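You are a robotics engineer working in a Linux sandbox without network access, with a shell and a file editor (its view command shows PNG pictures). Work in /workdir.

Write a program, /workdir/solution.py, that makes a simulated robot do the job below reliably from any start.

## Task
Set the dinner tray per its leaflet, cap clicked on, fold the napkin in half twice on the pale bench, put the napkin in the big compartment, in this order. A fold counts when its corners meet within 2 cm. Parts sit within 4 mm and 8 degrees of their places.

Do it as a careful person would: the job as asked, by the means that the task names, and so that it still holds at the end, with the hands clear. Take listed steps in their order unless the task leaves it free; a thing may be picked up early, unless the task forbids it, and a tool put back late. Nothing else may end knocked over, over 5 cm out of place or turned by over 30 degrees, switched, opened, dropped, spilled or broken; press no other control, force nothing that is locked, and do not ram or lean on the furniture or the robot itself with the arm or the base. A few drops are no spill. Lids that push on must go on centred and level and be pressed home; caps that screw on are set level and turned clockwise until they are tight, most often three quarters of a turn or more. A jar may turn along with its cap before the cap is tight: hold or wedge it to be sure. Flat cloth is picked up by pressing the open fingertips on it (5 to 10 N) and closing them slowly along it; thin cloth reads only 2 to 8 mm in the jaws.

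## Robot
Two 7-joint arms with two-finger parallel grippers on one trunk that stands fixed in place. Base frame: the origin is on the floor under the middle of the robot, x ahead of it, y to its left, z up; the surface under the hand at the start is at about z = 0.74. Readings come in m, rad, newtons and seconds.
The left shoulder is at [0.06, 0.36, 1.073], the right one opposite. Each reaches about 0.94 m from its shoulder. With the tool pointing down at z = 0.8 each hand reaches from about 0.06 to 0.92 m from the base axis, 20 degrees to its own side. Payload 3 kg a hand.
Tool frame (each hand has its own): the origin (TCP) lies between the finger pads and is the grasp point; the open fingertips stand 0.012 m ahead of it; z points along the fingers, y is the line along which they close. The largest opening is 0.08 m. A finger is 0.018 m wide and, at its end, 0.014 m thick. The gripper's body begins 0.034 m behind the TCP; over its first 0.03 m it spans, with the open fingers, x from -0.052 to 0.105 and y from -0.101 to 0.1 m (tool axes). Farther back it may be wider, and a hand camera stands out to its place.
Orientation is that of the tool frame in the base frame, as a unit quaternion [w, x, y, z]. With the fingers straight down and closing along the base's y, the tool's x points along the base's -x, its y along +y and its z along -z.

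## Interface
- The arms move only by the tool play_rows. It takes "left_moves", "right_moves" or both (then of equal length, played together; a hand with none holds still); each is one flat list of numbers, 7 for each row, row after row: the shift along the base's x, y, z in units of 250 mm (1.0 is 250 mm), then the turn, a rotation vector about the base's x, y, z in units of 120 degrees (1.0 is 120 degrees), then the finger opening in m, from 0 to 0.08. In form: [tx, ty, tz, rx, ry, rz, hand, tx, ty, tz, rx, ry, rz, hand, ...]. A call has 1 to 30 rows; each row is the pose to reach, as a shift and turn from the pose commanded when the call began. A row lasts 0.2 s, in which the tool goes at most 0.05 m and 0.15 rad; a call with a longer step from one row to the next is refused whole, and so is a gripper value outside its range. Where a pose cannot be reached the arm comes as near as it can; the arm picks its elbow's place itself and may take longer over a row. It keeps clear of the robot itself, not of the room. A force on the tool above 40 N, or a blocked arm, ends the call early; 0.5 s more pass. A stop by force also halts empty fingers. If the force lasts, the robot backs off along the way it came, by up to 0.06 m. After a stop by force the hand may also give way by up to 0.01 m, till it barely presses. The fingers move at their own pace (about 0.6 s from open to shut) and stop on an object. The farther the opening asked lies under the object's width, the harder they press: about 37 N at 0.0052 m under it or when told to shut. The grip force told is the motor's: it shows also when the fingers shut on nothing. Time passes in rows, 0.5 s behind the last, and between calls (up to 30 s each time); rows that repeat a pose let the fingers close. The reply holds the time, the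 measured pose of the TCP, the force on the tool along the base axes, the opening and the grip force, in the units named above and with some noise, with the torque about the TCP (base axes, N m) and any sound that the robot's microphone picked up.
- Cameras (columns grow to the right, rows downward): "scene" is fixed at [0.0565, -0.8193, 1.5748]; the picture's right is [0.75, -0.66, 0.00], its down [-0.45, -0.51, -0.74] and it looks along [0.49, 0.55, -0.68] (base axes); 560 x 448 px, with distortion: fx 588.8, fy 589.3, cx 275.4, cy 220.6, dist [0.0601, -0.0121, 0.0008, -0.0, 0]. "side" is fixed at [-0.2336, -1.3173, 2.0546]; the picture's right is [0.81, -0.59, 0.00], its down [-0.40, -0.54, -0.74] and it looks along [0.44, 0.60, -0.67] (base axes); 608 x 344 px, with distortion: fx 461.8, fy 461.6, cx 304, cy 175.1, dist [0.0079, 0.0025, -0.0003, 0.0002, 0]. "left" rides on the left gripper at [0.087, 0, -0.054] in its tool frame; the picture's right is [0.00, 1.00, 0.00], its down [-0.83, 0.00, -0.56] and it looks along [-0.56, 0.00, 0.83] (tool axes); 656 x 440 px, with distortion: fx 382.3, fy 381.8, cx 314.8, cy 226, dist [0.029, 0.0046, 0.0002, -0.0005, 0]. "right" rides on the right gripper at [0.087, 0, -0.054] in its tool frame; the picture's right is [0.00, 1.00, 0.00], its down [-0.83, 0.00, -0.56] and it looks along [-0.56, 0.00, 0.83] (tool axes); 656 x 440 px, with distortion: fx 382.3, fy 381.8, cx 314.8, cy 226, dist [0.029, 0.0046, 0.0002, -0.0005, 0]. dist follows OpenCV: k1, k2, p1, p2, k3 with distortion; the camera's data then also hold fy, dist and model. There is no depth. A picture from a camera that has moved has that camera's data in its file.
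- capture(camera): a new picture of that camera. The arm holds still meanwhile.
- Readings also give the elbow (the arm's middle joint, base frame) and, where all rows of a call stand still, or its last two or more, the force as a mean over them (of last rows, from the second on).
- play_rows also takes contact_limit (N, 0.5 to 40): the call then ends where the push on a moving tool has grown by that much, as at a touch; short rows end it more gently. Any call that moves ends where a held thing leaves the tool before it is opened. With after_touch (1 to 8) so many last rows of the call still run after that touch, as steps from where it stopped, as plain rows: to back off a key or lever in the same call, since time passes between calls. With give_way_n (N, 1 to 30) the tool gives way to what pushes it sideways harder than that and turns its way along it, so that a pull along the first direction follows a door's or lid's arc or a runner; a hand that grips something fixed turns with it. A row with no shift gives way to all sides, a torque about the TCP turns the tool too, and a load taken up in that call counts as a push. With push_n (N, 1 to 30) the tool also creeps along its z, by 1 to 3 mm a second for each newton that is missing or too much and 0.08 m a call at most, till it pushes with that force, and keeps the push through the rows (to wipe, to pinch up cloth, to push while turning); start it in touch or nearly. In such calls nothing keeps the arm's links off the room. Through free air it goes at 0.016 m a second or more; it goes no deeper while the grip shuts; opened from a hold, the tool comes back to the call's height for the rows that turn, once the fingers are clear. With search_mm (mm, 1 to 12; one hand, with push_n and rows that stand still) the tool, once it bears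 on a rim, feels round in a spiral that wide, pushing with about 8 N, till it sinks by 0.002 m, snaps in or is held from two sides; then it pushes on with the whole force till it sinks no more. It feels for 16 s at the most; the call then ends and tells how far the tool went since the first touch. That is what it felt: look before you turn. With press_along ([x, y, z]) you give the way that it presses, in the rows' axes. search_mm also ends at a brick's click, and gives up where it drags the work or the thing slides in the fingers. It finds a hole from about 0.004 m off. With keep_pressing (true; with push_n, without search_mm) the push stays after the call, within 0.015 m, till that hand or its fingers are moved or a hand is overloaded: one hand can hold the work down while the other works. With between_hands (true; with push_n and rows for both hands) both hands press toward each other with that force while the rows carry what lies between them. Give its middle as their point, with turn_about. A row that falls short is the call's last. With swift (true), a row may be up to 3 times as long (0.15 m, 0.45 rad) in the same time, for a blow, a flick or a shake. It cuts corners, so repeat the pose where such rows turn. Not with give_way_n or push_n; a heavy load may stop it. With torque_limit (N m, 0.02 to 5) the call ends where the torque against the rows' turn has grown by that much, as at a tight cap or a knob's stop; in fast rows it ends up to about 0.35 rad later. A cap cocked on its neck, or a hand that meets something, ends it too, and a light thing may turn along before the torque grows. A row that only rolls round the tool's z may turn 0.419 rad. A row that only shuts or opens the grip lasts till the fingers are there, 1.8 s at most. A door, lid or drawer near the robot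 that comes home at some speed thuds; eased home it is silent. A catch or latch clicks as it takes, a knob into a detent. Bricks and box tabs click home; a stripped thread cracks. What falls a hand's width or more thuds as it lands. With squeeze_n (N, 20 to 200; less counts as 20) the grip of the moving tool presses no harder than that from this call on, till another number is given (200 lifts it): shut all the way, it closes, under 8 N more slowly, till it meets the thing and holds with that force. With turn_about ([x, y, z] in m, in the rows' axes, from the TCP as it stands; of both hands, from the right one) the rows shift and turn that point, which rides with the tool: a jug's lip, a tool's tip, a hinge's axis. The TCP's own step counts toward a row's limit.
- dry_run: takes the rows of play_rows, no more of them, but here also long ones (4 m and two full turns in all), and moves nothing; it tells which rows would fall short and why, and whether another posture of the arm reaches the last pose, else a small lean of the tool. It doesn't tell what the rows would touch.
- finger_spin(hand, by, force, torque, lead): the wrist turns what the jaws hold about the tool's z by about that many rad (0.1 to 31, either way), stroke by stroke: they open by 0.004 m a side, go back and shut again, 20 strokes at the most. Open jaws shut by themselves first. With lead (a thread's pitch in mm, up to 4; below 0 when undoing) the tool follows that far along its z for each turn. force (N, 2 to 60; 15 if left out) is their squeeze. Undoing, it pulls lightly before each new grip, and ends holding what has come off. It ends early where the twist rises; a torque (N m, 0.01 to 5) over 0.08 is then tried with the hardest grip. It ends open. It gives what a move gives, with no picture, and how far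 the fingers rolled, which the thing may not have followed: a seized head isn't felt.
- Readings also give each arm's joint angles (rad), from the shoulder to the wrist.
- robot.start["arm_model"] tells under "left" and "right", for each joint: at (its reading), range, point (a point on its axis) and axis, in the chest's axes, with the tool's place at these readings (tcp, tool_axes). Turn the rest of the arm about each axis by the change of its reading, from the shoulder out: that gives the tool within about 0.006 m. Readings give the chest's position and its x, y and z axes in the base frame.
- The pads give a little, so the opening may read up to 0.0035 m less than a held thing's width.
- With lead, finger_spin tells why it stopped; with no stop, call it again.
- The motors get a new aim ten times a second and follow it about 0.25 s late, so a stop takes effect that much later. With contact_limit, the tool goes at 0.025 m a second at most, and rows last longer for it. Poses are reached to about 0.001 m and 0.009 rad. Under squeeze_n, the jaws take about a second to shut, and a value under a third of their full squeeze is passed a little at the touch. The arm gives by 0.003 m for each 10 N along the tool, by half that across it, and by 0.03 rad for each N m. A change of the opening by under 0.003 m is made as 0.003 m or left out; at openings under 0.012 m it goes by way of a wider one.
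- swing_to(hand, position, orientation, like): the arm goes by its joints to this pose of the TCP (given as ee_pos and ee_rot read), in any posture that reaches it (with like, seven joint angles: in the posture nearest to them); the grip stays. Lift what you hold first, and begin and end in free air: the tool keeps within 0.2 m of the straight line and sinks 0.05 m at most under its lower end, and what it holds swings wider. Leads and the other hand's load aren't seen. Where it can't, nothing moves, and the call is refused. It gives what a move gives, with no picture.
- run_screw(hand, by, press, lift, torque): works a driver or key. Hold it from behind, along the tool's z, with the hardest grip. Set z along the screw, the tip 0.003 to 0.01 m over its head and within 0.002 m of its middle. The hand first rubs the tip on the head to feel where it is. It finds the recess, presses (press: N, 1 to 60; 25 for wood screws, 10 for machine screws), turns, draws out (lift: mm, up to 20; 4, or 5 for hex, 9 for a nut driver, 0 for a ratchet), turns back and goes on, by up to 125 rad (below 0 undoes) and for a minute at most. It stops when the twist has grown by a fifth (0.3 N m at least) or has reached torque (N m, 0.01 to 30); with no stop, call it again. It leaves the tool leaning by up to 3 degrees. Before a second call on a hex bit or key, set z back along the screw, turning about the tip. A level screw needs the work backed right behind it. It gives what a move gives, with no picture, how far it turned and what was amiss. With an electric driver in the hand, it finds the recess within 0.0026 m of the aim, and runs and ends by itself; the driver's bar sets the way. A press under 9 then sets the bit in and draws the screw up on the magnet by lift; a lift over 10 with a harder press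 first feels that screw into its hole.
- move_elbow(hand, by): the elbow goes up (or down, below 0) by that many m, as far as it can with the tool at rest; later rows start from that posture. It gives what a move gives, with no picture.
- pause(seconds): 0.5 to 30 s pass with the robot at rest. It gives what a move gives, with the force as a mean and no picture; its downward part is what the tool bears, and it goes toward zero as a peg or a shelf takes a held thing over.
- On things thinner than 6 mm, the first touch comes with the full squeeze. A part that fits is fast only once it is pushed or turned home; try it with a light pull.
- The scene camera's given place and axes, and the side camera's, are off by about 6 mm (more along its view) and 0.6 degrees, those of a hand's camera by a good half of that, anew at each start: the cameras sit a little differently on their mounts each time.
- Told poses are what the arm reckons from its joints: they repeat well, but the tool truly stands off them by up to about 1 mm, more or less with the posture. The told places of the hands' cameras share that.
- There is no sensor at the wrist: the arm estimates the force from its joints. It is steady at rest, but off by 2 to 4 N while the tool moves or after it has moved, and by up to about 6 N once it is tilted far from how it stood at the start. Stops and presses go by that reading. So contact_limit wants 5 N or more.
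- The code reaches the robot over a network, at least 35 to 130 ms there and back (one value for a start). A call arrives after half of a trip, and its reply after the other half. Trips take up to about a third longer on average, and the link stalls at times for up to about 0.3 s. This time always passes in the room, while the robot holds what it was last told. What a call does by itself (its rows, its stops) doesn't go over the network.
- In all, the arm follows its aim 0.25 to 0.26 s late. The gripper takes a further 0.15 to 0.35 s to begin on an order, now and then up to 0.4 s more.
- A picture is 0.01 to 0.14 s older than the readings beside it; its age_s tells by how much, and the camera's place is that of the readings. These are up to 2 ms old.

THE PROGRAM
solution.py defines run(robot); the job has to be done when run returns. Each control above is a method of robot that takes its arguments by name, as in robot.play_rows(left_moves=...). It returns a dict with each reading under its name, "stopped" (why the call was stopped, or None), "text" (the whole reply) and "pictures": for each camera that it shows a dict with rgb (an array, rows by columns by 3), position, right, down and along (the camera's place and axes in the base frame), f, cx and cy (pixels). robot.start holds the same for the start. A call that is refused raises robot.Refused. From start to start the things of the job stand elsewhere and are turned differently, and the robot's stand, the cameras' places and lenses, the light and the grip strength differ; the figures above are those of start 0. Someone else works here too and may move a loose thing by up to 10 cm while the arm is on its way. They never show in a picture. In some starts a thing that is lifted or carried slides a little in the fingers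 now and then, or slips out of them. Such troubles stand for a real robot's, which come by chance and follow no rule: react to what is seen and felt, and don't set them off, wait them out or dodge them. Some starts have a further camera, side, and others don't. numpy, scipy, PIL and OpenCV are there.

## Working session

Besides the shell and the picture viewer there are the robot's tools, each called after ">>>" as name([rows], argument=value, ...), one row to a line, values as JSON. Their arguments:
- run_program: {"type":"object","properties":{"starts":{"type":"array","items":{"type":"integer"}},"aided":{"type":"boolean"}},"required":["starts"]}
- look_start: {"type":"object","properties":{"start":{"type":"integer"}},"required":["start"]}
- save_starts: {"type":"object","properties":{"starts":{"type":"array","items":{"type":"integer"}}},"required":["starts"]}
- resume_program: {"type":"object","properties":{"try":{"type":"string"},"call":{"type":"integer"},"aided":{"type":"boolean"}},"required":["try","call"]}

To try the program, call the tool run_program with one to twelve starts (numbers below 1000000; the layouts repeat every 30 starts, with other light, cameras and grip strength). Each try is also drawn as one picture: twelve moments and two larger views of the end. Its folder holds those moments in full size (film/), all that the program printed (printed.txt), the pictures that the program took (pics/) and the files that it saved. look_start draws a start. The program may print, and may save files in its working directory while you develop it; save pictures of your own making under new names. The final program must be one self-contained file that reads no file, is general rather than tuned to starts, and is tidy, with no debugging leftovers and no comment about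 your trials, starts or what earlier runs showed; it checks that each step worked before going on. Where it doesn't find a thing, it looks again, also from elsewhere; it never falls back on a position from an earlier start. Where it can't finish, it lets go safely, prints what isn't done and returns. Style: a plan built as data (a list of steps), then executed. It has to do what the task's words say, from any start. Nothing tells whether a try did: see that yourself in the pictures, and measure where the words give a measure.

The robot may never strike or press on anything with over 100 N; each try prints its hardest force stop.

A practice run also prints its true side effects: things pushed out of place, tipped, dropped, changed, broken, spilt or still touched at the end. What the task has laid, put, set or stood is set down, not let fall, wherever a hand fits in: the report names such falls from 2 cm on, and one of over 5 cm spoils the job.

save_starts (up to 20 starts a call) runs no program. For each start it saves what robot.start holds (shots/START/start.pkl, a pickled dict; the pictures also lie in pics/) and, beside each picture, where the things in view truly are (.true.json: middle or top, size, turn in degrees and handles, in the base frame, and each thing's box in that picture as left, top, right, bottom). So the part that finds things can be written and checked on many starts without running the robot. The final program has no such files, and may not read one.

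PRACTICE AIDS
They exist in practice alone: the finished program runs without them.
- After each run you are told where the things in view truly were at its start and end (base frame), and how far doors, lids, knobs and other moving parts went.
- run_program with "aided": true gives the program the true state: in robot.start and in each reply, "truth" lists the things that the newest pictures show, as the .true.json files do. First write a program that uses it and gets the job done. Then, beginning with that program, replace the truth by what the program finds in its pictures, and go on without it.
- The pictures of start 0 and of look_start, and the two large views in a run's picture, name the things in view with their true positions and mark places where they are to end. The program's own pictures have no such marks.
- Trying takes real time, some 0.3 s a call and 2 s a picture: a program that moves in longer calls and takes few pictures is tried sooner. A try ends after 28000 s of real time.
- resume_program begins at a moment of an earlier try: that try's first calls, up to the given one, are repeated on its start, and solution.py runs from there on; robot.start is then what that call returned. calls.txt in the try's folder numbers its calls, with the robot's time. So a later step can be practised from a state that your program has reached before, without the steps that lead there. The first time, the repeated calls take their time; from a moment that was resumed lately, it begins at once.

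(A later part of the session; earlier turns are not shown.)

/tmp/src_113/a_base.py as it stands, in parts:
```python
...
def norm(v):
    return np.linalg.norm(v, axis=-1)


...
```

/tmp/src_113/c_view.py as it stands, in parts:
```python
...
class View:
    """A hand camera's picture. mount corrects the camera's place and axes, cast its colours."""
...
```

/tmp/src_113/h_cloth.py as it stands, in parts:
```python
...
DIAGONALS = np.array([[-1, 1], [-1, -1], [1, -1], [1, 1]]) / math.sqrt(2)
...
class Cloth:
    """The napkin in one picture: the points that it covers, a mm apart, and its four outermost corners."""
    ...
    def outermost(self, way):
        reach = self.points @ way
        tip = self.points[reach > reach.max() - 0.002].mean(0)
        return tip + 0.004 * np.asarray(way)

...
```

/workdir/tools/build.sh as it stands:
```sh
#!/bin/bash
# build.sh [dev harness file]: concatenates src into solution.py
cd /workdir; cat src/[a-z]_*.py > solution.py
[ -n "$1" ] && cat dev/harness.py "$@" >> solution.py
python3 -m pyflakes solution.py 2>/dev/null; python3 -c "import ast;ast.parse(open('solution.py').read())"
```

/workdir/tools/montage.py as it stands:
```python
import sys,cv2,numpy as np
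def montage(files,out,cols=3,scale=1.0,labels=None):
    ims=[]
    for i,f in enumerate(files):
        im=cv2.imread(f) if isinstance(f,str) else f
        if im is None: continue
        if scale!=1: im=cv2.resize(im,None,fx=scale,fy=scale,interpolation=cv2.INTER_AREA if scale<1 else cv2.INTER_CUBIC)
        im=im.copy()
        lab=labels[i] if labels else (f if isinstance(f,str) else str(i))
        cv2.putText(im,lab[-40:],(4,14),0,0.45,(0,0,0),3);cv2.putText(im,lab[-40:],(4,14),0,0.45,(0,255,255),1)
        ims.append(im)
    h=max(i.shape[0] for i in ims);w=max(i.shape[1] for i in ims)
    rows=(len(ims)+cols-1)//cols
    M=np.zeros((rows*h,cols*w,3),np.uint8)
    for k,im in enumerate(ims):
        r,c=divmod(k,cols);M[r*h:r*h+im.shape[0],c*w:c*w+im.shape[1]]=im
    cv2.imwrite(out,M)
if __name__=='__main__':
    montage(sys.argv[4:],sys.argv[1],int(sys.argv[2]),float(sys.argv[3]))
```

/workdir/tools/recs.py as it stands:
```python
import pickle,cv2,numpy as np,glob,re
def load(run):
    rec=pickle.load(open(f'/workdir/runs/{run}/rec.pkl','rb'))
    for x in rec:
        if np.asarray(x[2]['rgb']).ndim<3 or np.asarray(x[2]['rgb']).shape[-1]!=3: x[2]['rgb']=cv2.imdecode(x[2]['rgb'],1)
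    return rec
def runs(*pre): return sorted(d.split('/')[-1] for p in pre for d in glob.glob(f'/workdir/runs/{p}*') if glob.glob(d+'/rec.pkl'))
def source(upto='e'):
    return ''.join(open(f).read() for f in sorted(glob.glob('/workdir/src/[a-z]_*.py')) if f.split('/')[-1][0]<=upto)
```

```bash
cd /workdir; grep -E '^(STEP|LOOK|N |C |HANG)' runs/117_start157/log.txt | cut -c1-170 | sed -n 19,70p; python3 tools/zoom.py 4 60 2.2 0 "117_start157:1[89]|2[0-6]"
```

```text
LOOK 16 see_napkin left
C take_edge True 0.223 [[589, 330], [592, 186], [745, 194], [753, 335]] [143, 153, 141, 165]
N [[613,327,741],[594,187,741],[751,199,741],[734,344,741]] open 0.25 d01 141 d23 146 d03 122 d12 157 d02 188 d13 210
LOOK 17 take_edge right
C spread True 0.075 [[576, 176], [590, 74], [689, 111], [637, 173]] [103, 106, 80, 62]
N [[603,344,741],[591,75,741],[773,210,741],[753,348,741]] open 0.45 d01 269 d23 139 d03 150 d12 227 d02 216 d13 317
LOOK 18 take_edge left
C spread False 0.315 [[732, 350], [529, 316], [637, 121], [776, 299]] [206, 223, 225, 67]
N [[547,322,741],[597,60,772],[778,217,741],[758,343,741]] open 0.49 d01 269 d23 128 d03 212 d12 242 d02 254 d13 327
LOOK 19 take_edge left
C spread False 0.292 [[560, 330], [631, 124], [755, 235], [737, 344]] [218, 166, 111, 178]
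N [[574,333,741],[597,60,772],[778,217,741],[758,342,741]] open 0.47 d01 276 d23 127 d03 184 d12 242 d02 235 d13 326
STEP spread the napkin on the bench check_spread call 67
LOOK 20 see_napkin right
C overlook True 0.890 [[357, -68], [345, -343], [667, -358], [647, -37]] [276, 322, 322, 292]
N [[369,-89,748],[347,-347,741],[666,-359,741],[645,-39,741]] open 0.94 d01 259 d23 321 d03 281 d12 319 d02 401 d13 429
STEP smooth the napkin smooth call 70
LOOK 21 see_napkin right
C overlook True 0.919 [[331, -74], [335, -368], [653, -349], [623, -31]] [294, 318, 320, 295]
N [[340,-93,746],[331,-369,741],[651,-350,741],[621,-33,741]] open 0.97 d01 276 d23 318 d03 287 d12 321 d02 403 d13 444
STEP smooth the napkin check_smooth call 80
LOOK 22 see_napkin right
C overlook True 0.920 [[330, -73], [334, -368], [653, -349], [623, -31]] [294, 319, 320, 296]
N [[340,-93,746],[331,-369,741],[651,-350,741],[621,-33,741]] open 0.97 d01 276 d23 318 d03 287 d12 321 d02 403 d13 444
STEP smooth the napkin smooth call 82
LOOK 23 see_napkin right
C overlook True 0.931 [[331, -69], [331, -363], [649, -353], [626, -35]] [294, 318, 319, 298]
N [[342,-88,749],[328,-365,741],[647,-354,741],[625,-37,741]] open 0.99 d01 277 d23 318 d03 288 d12 319 d02 405 d13 442
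HANG
LOOK 24 see_napkin right
C overlook False 0.935 [[310, -72], [300, -366], [631, -354], [605, -36]] [295, 331, 319, 297]
N [[324,-91,749],[309,-370,741],[629,-355,741],[604,-38,741]] open 0.99 d01 280 d23 318 d03 285 d12 320 d02 403 d13 444
LOOK 25 see_napkin right
C overlook True 0.932 [[310, -72], [313, -370], [630, -354], [605, -36]] [298, 317, 319, 297]
N [[324,-91,749],[309,-370,741],[629,-355,741],[604,-38,741]] open 0.99 d01 280 d23 318 d03 285 d12 320 d02 403 d13 444
STEP smooth the napkin check_smooth call 104
LOOK 26 see_napkin right
C overlook True 0.932 [[311, -71], [312, -369], [631, -354], [605, -36]] [298, 319, 319, 297]
N [[324,-91,749],[309,-370,741],[629,-355,741],[604,-38,741]] open 0.99 d01 280 d23 318 d03 285 d12 320 d02 403 d13 444
STEP smooth the napkin smooth call 106
LOOK 27 see_napkin right
C overlook True 0.929 [[320, -72], [324, -368], [641, -354], [616, -35]] [295, 318, 320, 298]
N [[334,-92,748],[320,-368,741],[639,-355,741],[614,-38,741]] open 0.99 d01 276 d23 318 d03 285 d12 319 d02 403 d13 442
LOOK 28 see_napkin right
C overlook True 0.933 [[300, -74], [305, -373], [623, -355], [594, -36]] [299, 318, 320, 296]
N [[314,-94,749],[301,-373,741],[621,-357,741],[593,-39,741]] open 0.99 d01 279 d23 319 d03 284 d12 320 d02 404 d13 444
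LOOK 29 see_napkin right
C overlook True 0.929 [[309, -77], [316, -369], [633, -355], [606, -37]] [292, 317, 320, 300]
N [[325,-94,749],[312,-371,741],[632,-357,741],[605,-40,741]] open 0.98 d01 277 d23 318 d03 285 d12 320 d02 404 d13 442
STEP smooth the napkin check_smooth call 126
LOOK 30 see_napkin right
C overlook True 0.930 [[311, -75], [315, -370], [633, -356], [606, -37]] [295, 318, 320, 298]
```

View /workdir/view/out.png

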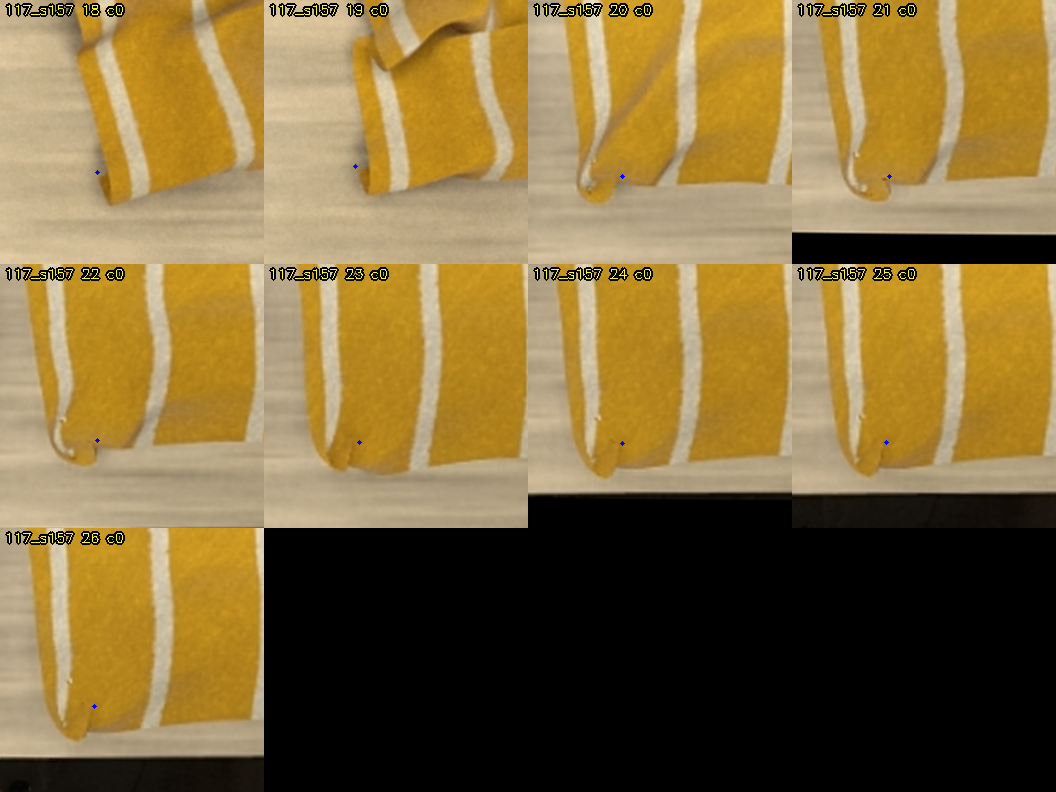

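```bash
cd /workdir; a=""; for s in 153 154 155 156 157 159 164 166 168 170 197 212; do a="$a 117_start$s:1[89]"; done; python3 tools/zoom.py 8 45 1.5 0 $a; for s in 153 154 155 156 157 159 164 166 168 170 197 212; do echo $s $(grep -A2 -E '^LOOK (19|20) ' runs/117_start$s/log.txt | grep -E '^(N|C)' | cut -c1-100 | awk '{printf "%s | ", $0}' | sed 's/\[\[/[/g' | cut -c1-420); done | cut -c1-420
```

```text
153 C spread False 0.307 [631, 340], [541, 324], [640, 123], [786, 296]] [92, 224, 226, 161] | N [543,330,741],[598,60,772],[777,217,741],[758,343,741]] open 0.49 d01 277 d23 127 d03 215 d12 240 | C overlook False 0.907 [353, -58], [340, -348], [658, -377], [659, -56]] [290, 319, 321, 306] | N [351,-57,745],[345,-349,741],[660,-376,741],[658,-55,741]] open 0.96 d01 292 d23 321 d03 307 d12 |
154 C spread False 0.292 [738, 340], [556, 328], [638, 119], [783, 293]] [182, 224, 226, 65] | N [558,337,741],[598,61,773],[779,217,741],[755,344,741]] open 0.46 d01 281 d23 129 d03 197 d12 241 | C overlook True 0.901 [355, -60], [347, -353], [667, -377], [662, -55]] [292, 321, 322, 307] | N [354,-57,742],[350,-353,743],[666,-375,741],[660,-54,741]] open 0.95 d01 296 d23 321 d03 306 d12 |
155 C spread False 0.304 [551, 335], [643, 126], [786, 299], [658, 345]] [229, 225, 136, 107] | N [549,336,741],[604,64,772],[778,218,741],[758,343,741]] open 0.48 d01 279 d23 127 d03 209 d12 234 | C overlook True 0.900 [348, -57], [343, -349], [661, -374], [660, -50]] [293, 320, 324, 312] | N [349,-58,742],[348,-352,742],[663,-372,741],[655,-51,741]] open 0.95 d01 294 d23 321 d03 306 d12 |
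156 C spread False 0.308 [738, 346], [545, 332], [638, 122], [781, 298]] [194, 230, 227, 64] | N [549,335,741],[595,63,771],[777,217,741],[758,343,741]] open 0.48 d01 277 d23 127 d03 209 d12 240 | C overlook False 0.899 [355, -60], [346, -350], [663, -377], [661, -56]] [291, 318, 321, 306] | N [354,-59,742],[348,-353,741],[664,-375,741],[659,-55,741]] open 0.94 d01 294 d23 320 d03 305 d12 |
157 C spread False 0.292 [560, 330], [631, 124], [755, 235], [737, 344]] [218, 166, 111, 178] | N [574,333,741],[597,60,772],[778,217,741],[758,342,741]] open 0.47 d01 276 d23 127 d03 184 d12 242 | C overlook True 0.890 [357, -68], [345, -343], [667, -358], [647, -37]] [276, 322, 322, 292] | N [369,-89,748],[347,-347,741],[666,-359,741],[645,-39,741]] open 0.94 d01 259 d23 321 d03 281 d12 |
159 C spread False 0.315 [536, 324], [639, 121], [783, 292], [742, 344]] [228, 225, 66, 207] | N [536,328,741],[599,60,771],[778,218,741],[756,343,741]] open 0.49 d01 277 d23 127 d03 221 d12 241 | C overlook False 0.913 [349, -56], [347, -350], [666, -370], [658, -49]] [295, 320, 322, 309] | N [348,-57,742],[351,-355,741],[666,-369,741],[655,-48,741]] open 0.97 d01 298 d23 321 d03 307 d12 |
164 C spread False 0.289 [559, 332], [626, 123], [755, 240], [735, 347]] [220, 174, 108, 177] | N [577,335,741],[593,62,772],[779,217,741],[756,344,741]] open 0.46 d01 275 d23 129 d03 179 d12 244 | C overlook False 0.900 [356, -58], [346, -353], [667, -368], [656, -46]] [295, 321, 322, 300] | N [354,-61,741],[349,-354,741],[666,-367,741],[653,-46,741]] open 0.96 d01 293 d23 321 d03 299 d12 |
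166 C spread False 0.321 [543, 330], [640, 127], [760, 238], [748, 345]] [225, 163, 108, 205] | N [553,331,741],[600,66,772],[775,212,741],[758,343,741]] open 0.48 d01 271 d23 132 d03 205 d12 230 | C overlook False 0.889 [355, -61], [343, -350], [666, -360], [645, -39]] [290, 322, 321, 291] | N [364,-58,741],[346,-350,742],[664,-359,741],[643,-39,741]] open 0.93 d01 293 d23 321 d03 280 d12 |
168 C spread False 0.294 [739, 340], [554, 326], [640, 119], [782, 296]] [185, 225, 227, 62] | N [557,336,741],[601,61,770],[779,217,741],[756,344,741]] open 0.46 d01 280 d23 129 d03 199 d12 238 | C overlook False 0.898 [347, -64], [341, -355], [653, -383], [654, -62]] [290, 313, 321, 307] | N [348,-61,741],[345,-356,741],[661,-380,741],[653,-59,741]] open 0.96 d01 295 d23 321 d03 305 d12 |
170 C spread False 0.301 [600, 381], [678, 172], [807, 286], [792, 399]] [222, 173, 113, 192] | N [604,382,741],[646,109,770],[829,267,741],[806,394,741]] open 0.47 d01 278 d23 129 d03 202 d12 24 | C overlook True 0.882 [404, -15], [396, -302], [712, -333], [708, -12]] [287, 318, 321, 304] | N [406,-9,746],[398,-296,741],[705,-332,741],[707,-11,741]] open 0.94 d01 287 d23 321 d03 301 d12 3 |
197 C spread False 0.318 [538, 330], [631, 128], [759, 239], [744, 344]] [223, 169, 106, 206] | N [539,330,741],[598,63,773],[776,215,741],[758,343,741]] open 0.49 d01 275 d23 129 d03 219 d12 236 | C overlook True 0.865 [338, -55], [330, -350], [630, -378], [639, -56]] [295, 301, 322, 301] | N [338,-55,741],[337,-347,741],[631,-377,741],[638,-57,741]] open 0.91 d01 292 d23 320 d03 300 d12 |
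212 C spread False 0.297 [559, 332], [639, 119], [787, 292], [592, 342]] [228, 228, 200, 35] | N [561,340,741],[598,62,769],[780,216,741],[756,341,741]] open 0.47 d01 282 d23 127 d03 195 d12 240 | C overlook True 0.857 [335, -57], [333, -350], [652, -371], [626, -53]] [294, 320, 319, 291] | N [335,-60,748],[334,-345,741],[650,-371,741],[622,-52,741]] open 0.91 d01 285 d23 320 d03 287 d12 |
```

View /workdir/view/out.png

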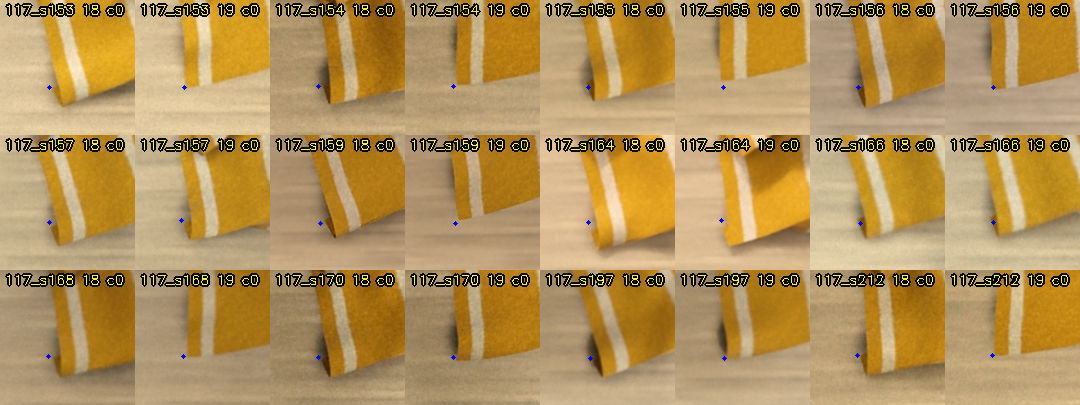

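```bash
cd /workdir; cat tools/recs.py; cat > tools/curl.py <<'E'
import sys,glob,re; sys.path.insert(0,'/workdir/tools')
from recs import *
exec(source('z'))
for n in sys.argv[1:]:
  for d in sorted(glob.glob(f'/workdir/runs/{n}_start*')):
    r=d.split('/')[-1]
    try: R=load(r)
    except Exception as e: continue
    idx=[i for i,x in enumerate(R) if x[0]=='take_edge' and x[1]=='left']
    if len(idx)<2: continue
    out=[]
    for i in idx[:2]:
        x=R[i]; t=[t for t in x[3] or [] if t['name']=='napkin']
        if not t: continue
        C=np.array(t[0]['own_corners']); v=View(x[2],np.zeros(6))
        c=Cloth(v,lambda p:p[...,0]>0.3).outermost(DIAGONALS[0])
        out.append((C,c))
    if len(out)<2: continue
    nx=[x for x in R[idx[1]+1:] if x[0]=='see_napkin']
    t=[t for t in nx[0][3] if t['name']=='napkin'][0]; C2=np.array(t['own_corners'])
    f=lambda a: np.round(np.array(a)*1000).astype(int).tolist()
    print(r[:3],r[9:].rjust(3),'c0',f(out[0][0][0,:2]),'true-vis',f(out[0][0][0,:2]-out[0][1]),'| moved true',f(out[1][0][0,:2]-out[0][0][0,:2]),'vis',f(out[1][1]-out[0][1]),'true-vis',f(out[1][0][0,:2]-out[1][1]),'| spread d01',f(norm(C2[0]-C2[1])),'d03',f(norm(C2[0]-C2[3])),'z',f(C2[0,2]))
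E
python3 tools/curl.py 113 114 115 116 117
```

```text
import pickle,cv2,numpy as np,glob,re
def load(run):
    rec=pickle.load(open(f'/workdir/runs/{run}/rec.pkl','rb'))
    for x in rec:
        if np.asarray(x[2]['rgb']).ndim<3 or np.asarray(x[2]['rgb']).shape[-1]!=3: x[2]['rgb']=cv2.imdecode(x[2]['rgb'],1)
    return rec
def runs(*pre): return sorted(d.split('/')[-1] for p in pre for d in glob.glob(f'/workdir/runs/{p}*') if glob.glob(d+'/rec.pkl'))
def source(upto='e'):
    return ''.join(open(f).read() for f in sorted(glob.glob('/workdir/src/[a-z]_*.py')) if f.split('/')[-1][0]<=upto)
113  32 c0 [569, 325] true-vis [10, 4] | moved true [-1, 9] vis [11, 11] true-vis [-2, 2] | spread d01 302 d03 304 z 743
113  33 c0 [546, 325] true-vis [14, 3] | moved true [-2, 5] vis [9, 8] true-vis [3, 0] | spread d01 291 d03 297 z 747
113  34 c0 [538, 326] true-vis [17, 0] | moved true [21, 7] vis [22, 7] true-vis [16, 0] | spread d01 267 d03 275 z 741
113  36 c0 [546, 328] true-vis [17, 3] | moved true [-7, -1] vis [4, 5] true-vis [5, -2] | spread d01 293 d03 312 z 747
113  37 c0 [576, 310] true-vis [19, 1] | moved true [-4, 7] vis [8, 9] true-vis [7, -2] | spread d01 263 d03 301 z 743
113  38 c0 [580, 314] true-vis [14, 5] | moved true [-1, 9] vis [13, 9] true-vis [1, 4] | spread d01 307 d03 314 z 750
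113  39 c0 [536, 318] true-vis [9, 5] | moved true [-3, 4] vis [6, 9] true-vis [-1, 0] | spread d01 306 d03 309 z 742
113  41 c0 [562, 320] true-vis [11, 4] | moved true [25, 11] vis [26, 12] true-vis [11, 2] | spread d01 308 d03 291 z 741
113  42 c0 [561, 318] true-vis [9, -1] | moved true [-4, 6] vis [8, 9] true-vis [-3, -4] | spread d01 277 d03 316 z 742
113  44 c0 [530, 313] true-vis [11, 7] | moved true [22, 8] vis [20, 10] true-vis [13, 6] | spread d01 287 d03 285 z 744
113  47 c0 [539, 311] true-vis [8, 5] | moved true [-3, 5] vis [8, 9] true-vis [-3, 1] | spread d01 293 d03 303 z 742
113  50 c0 [606, 387] true-vis [15, -2] | moved true [-6, 3] vis [6, 7] true-vis [3, -6] | spread d01 288 d03 288 z 744
114  50 c0 [607, 389] true-vis [15, -2] | moved true [-5, 3] vis [8, 7] true-vis [2, -6] | spread d01 291 d03 304 z 745
115 122 c0 [566, 336] true-vis [16, 0] | moved true [0, 6] vis [11, 9] true-vis [4, -3] | spread d01 294 d03 289 z 743
115 123 c0 [544, 329] true-vis [16, 5] | moved true [0, 3] vis [12, 7] true-vis [4, 1] | spread d01 286 d03 305 z 747
115 124 c0 [559, 334] true-vis [10, 0] | moved true [1, 7] vis [13, 10] true-vis [-3, -2] | spread d01 298 d03 303 z 748
115 125 c0 [554, 336] true-vis [17, 1] | moved true [-2, 5] vis [11, 9] true-vis [5, -4] | spread d01 293 d03 303 z 750
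115 126 c0 [551, 332] true-vis [12, 2] | moved true [0, 5] vis [11, 10] true-vis [1, -3] | spread d01 292 d03 307 z 749
115 129 c0 [537, 326] true-vis [19, 4] | moved true [0, 3] vis [11, 7] true-vis [8, 0] | spread d01 281 d03 314 z 757
115 132 c0 [556, 333] true-vis [13, 3] | moved true [-3, 4] vis [8, 7] true-vis [2, -1] | spread d01 298 d03 303 z 747
115 137 c0 [535, 326] true-vis [9, 3] | moved true [2, 5] vis [11, 10] true-vis [0, -2] | spread d01 286 d03 287 z 750
115 139 c0 [536, 329] true-vis [11, -1] | moved true [0, 0] vis [-1, 0] true-vis [12, -1] | spread d01 299 d03 266 z 741
115 140 c0 [605, 381] true-vis [13, 0] | moved true [-1, 5] vis [11, 9] true-vis [1, -3] | spread d01 295 d03 291 z 741
116 150 c0 [552, 329] true-vis [13, 0] | moved true [28, 10] vis [27, 11] true-vis [15, -1] | spread d01 279 d03 265 z 745
116 151 c0 [558, 332] true-vis [16, 4] | moved true [-1, 5] vis [12, 8] true-vis [2, 1] | spread d01 291 d03 308 z 751
116 152 c0 [566, 339] true-vis [17, -1] | moved true [-2, 5] vis [11, 8] true-vis [3, -4] | spread d01 293 d03 291 z 746
116 158 c0 [563, 334] true-vis [12, 2] | moved true [1, 6] vis [13, 9] true-vis [0, -1] | spread d01 291 d03 308 z 751
116 160 c0 [529, 318] true-vis [17, 5] | moved true [17, 8] vis [19, 7] true-vis [15, 5] | spread d01 281 d03 277 z 741
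116 161 c0 [540, 333] true-vis [18, 2] | moved true [24, 6] vis [25, 6] true-vis [17, 2] | spread d01 277 d03 273 z 758
116 162 c0 [556, 337] true-vis [14, 0] | moved true [-4, 5] vis [9, 7] true-vis [1, -2] | spread d01 286 d03 286 z 741
116 163 c0 [572, 333] true-vis [14, 3] | moved true [-1, 6] vis [11, 9] true-vis [1, 0] | spread d01 295 d03 307 z 744
116 165 c0 [558, 331] true-vis [12, 2] | moved true [0, 6] vis [13, 8] true-vis [-1, 0] | spread d01 294 d03 306 z 746
116 167 c0 [550, 344] true-vis [18, -3] | moved true [-5, 5] vis [9, 7] true-vis [4, -4] | spread d01 292 d03 263 z 748
116 182 c0 [567, 341] true-vis [16, 0] | moved true [-2, 6] vis [10, 8] true-vis [4, -2] | spread d01 286 d03 297 z 748
116 192 c0 [555, 333] true-vis [16, 0] | moved true [-3, 5] vis [10, 7] true-vis [3, -2] | spread d01 295 d03 276 z 743
117 153 c0 [543, 326] true-vis [12, 4] | moved true [0, 4] vis [11, 9] true-vis [1, -1] | spread d01 292 d03 307 z 745
117 154 c0 [559, 332] true-vis [12, 5] | moved true [-1, 5] vis [11, 9] true-vis [0, 1] | spread d01 296 d03 306 z 742
117 155 c0 [551, 331] true-vis [10, 0] | moved true [-2, 5] vis [11, 9] true-vis [-3, -5] | spread d01 294 d03 306 z 742
117 156 c0 [551, 331] true-vis [14, 1] | moved true [-2, 4] vis [9, 8] true-vis [2, -3] | spread d01 294 d03 305 z 742
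117 157 c0 [547, 322] true-vis [16, 2] | moved true [27, 11] vis [29, 11] true-vis [14, 2] | spread d01 259 d03 281 z 748
117 159 c0 [534, 323] true-vis [8, 5] | moved true [2, 5] vis [11, 10] true-vis [-1, -1] | spread d01 298 d03 307 z 742
117 164 c0 [552, 328] true-vis [18, 3] | moved true [25, 7] vis [26, 8] true-vis [17, 2] | spread d01 293 d03 299 z 741
117 166 c0 [533, 325] true-vis [9, 0] | moved true [20, 6] vis [19, 6] true-vis [10, 0] | spread d01 293 d03 280 z 741
117 168 c0 [558, 330] true-vis [13, 5] | moved true [-1, 6] vis [11, 9] true-vis [1, 1] | spread d01 295 d03 305 z 741
117 170 c0 [602, 378] true-vis [13, 3] | moved true [2, 4] vis [12, 7] true-vis [3, 1] | spread d01 287 d03 301 z 746
117 197 c0 [534, 324] true-vis [11, 4] | moved true [5, 6] vis [16, 10] true-vis [0, -1] | spread d01 292 d03 300 z 741
117 212 c0 [563, 335] true-vis [13, 3] | moved true [-2, 5] vis [10, 9] true-vis [1, -1] | spread d01 285 d03 287 z 748
```

```bash
cd /workdir; tools/build.sh; wc solution.py; grep -nE 'truth|open\(|pickle|snap\(' solution.py | head
```

```text
 1689 10627 84982 solution.py
```

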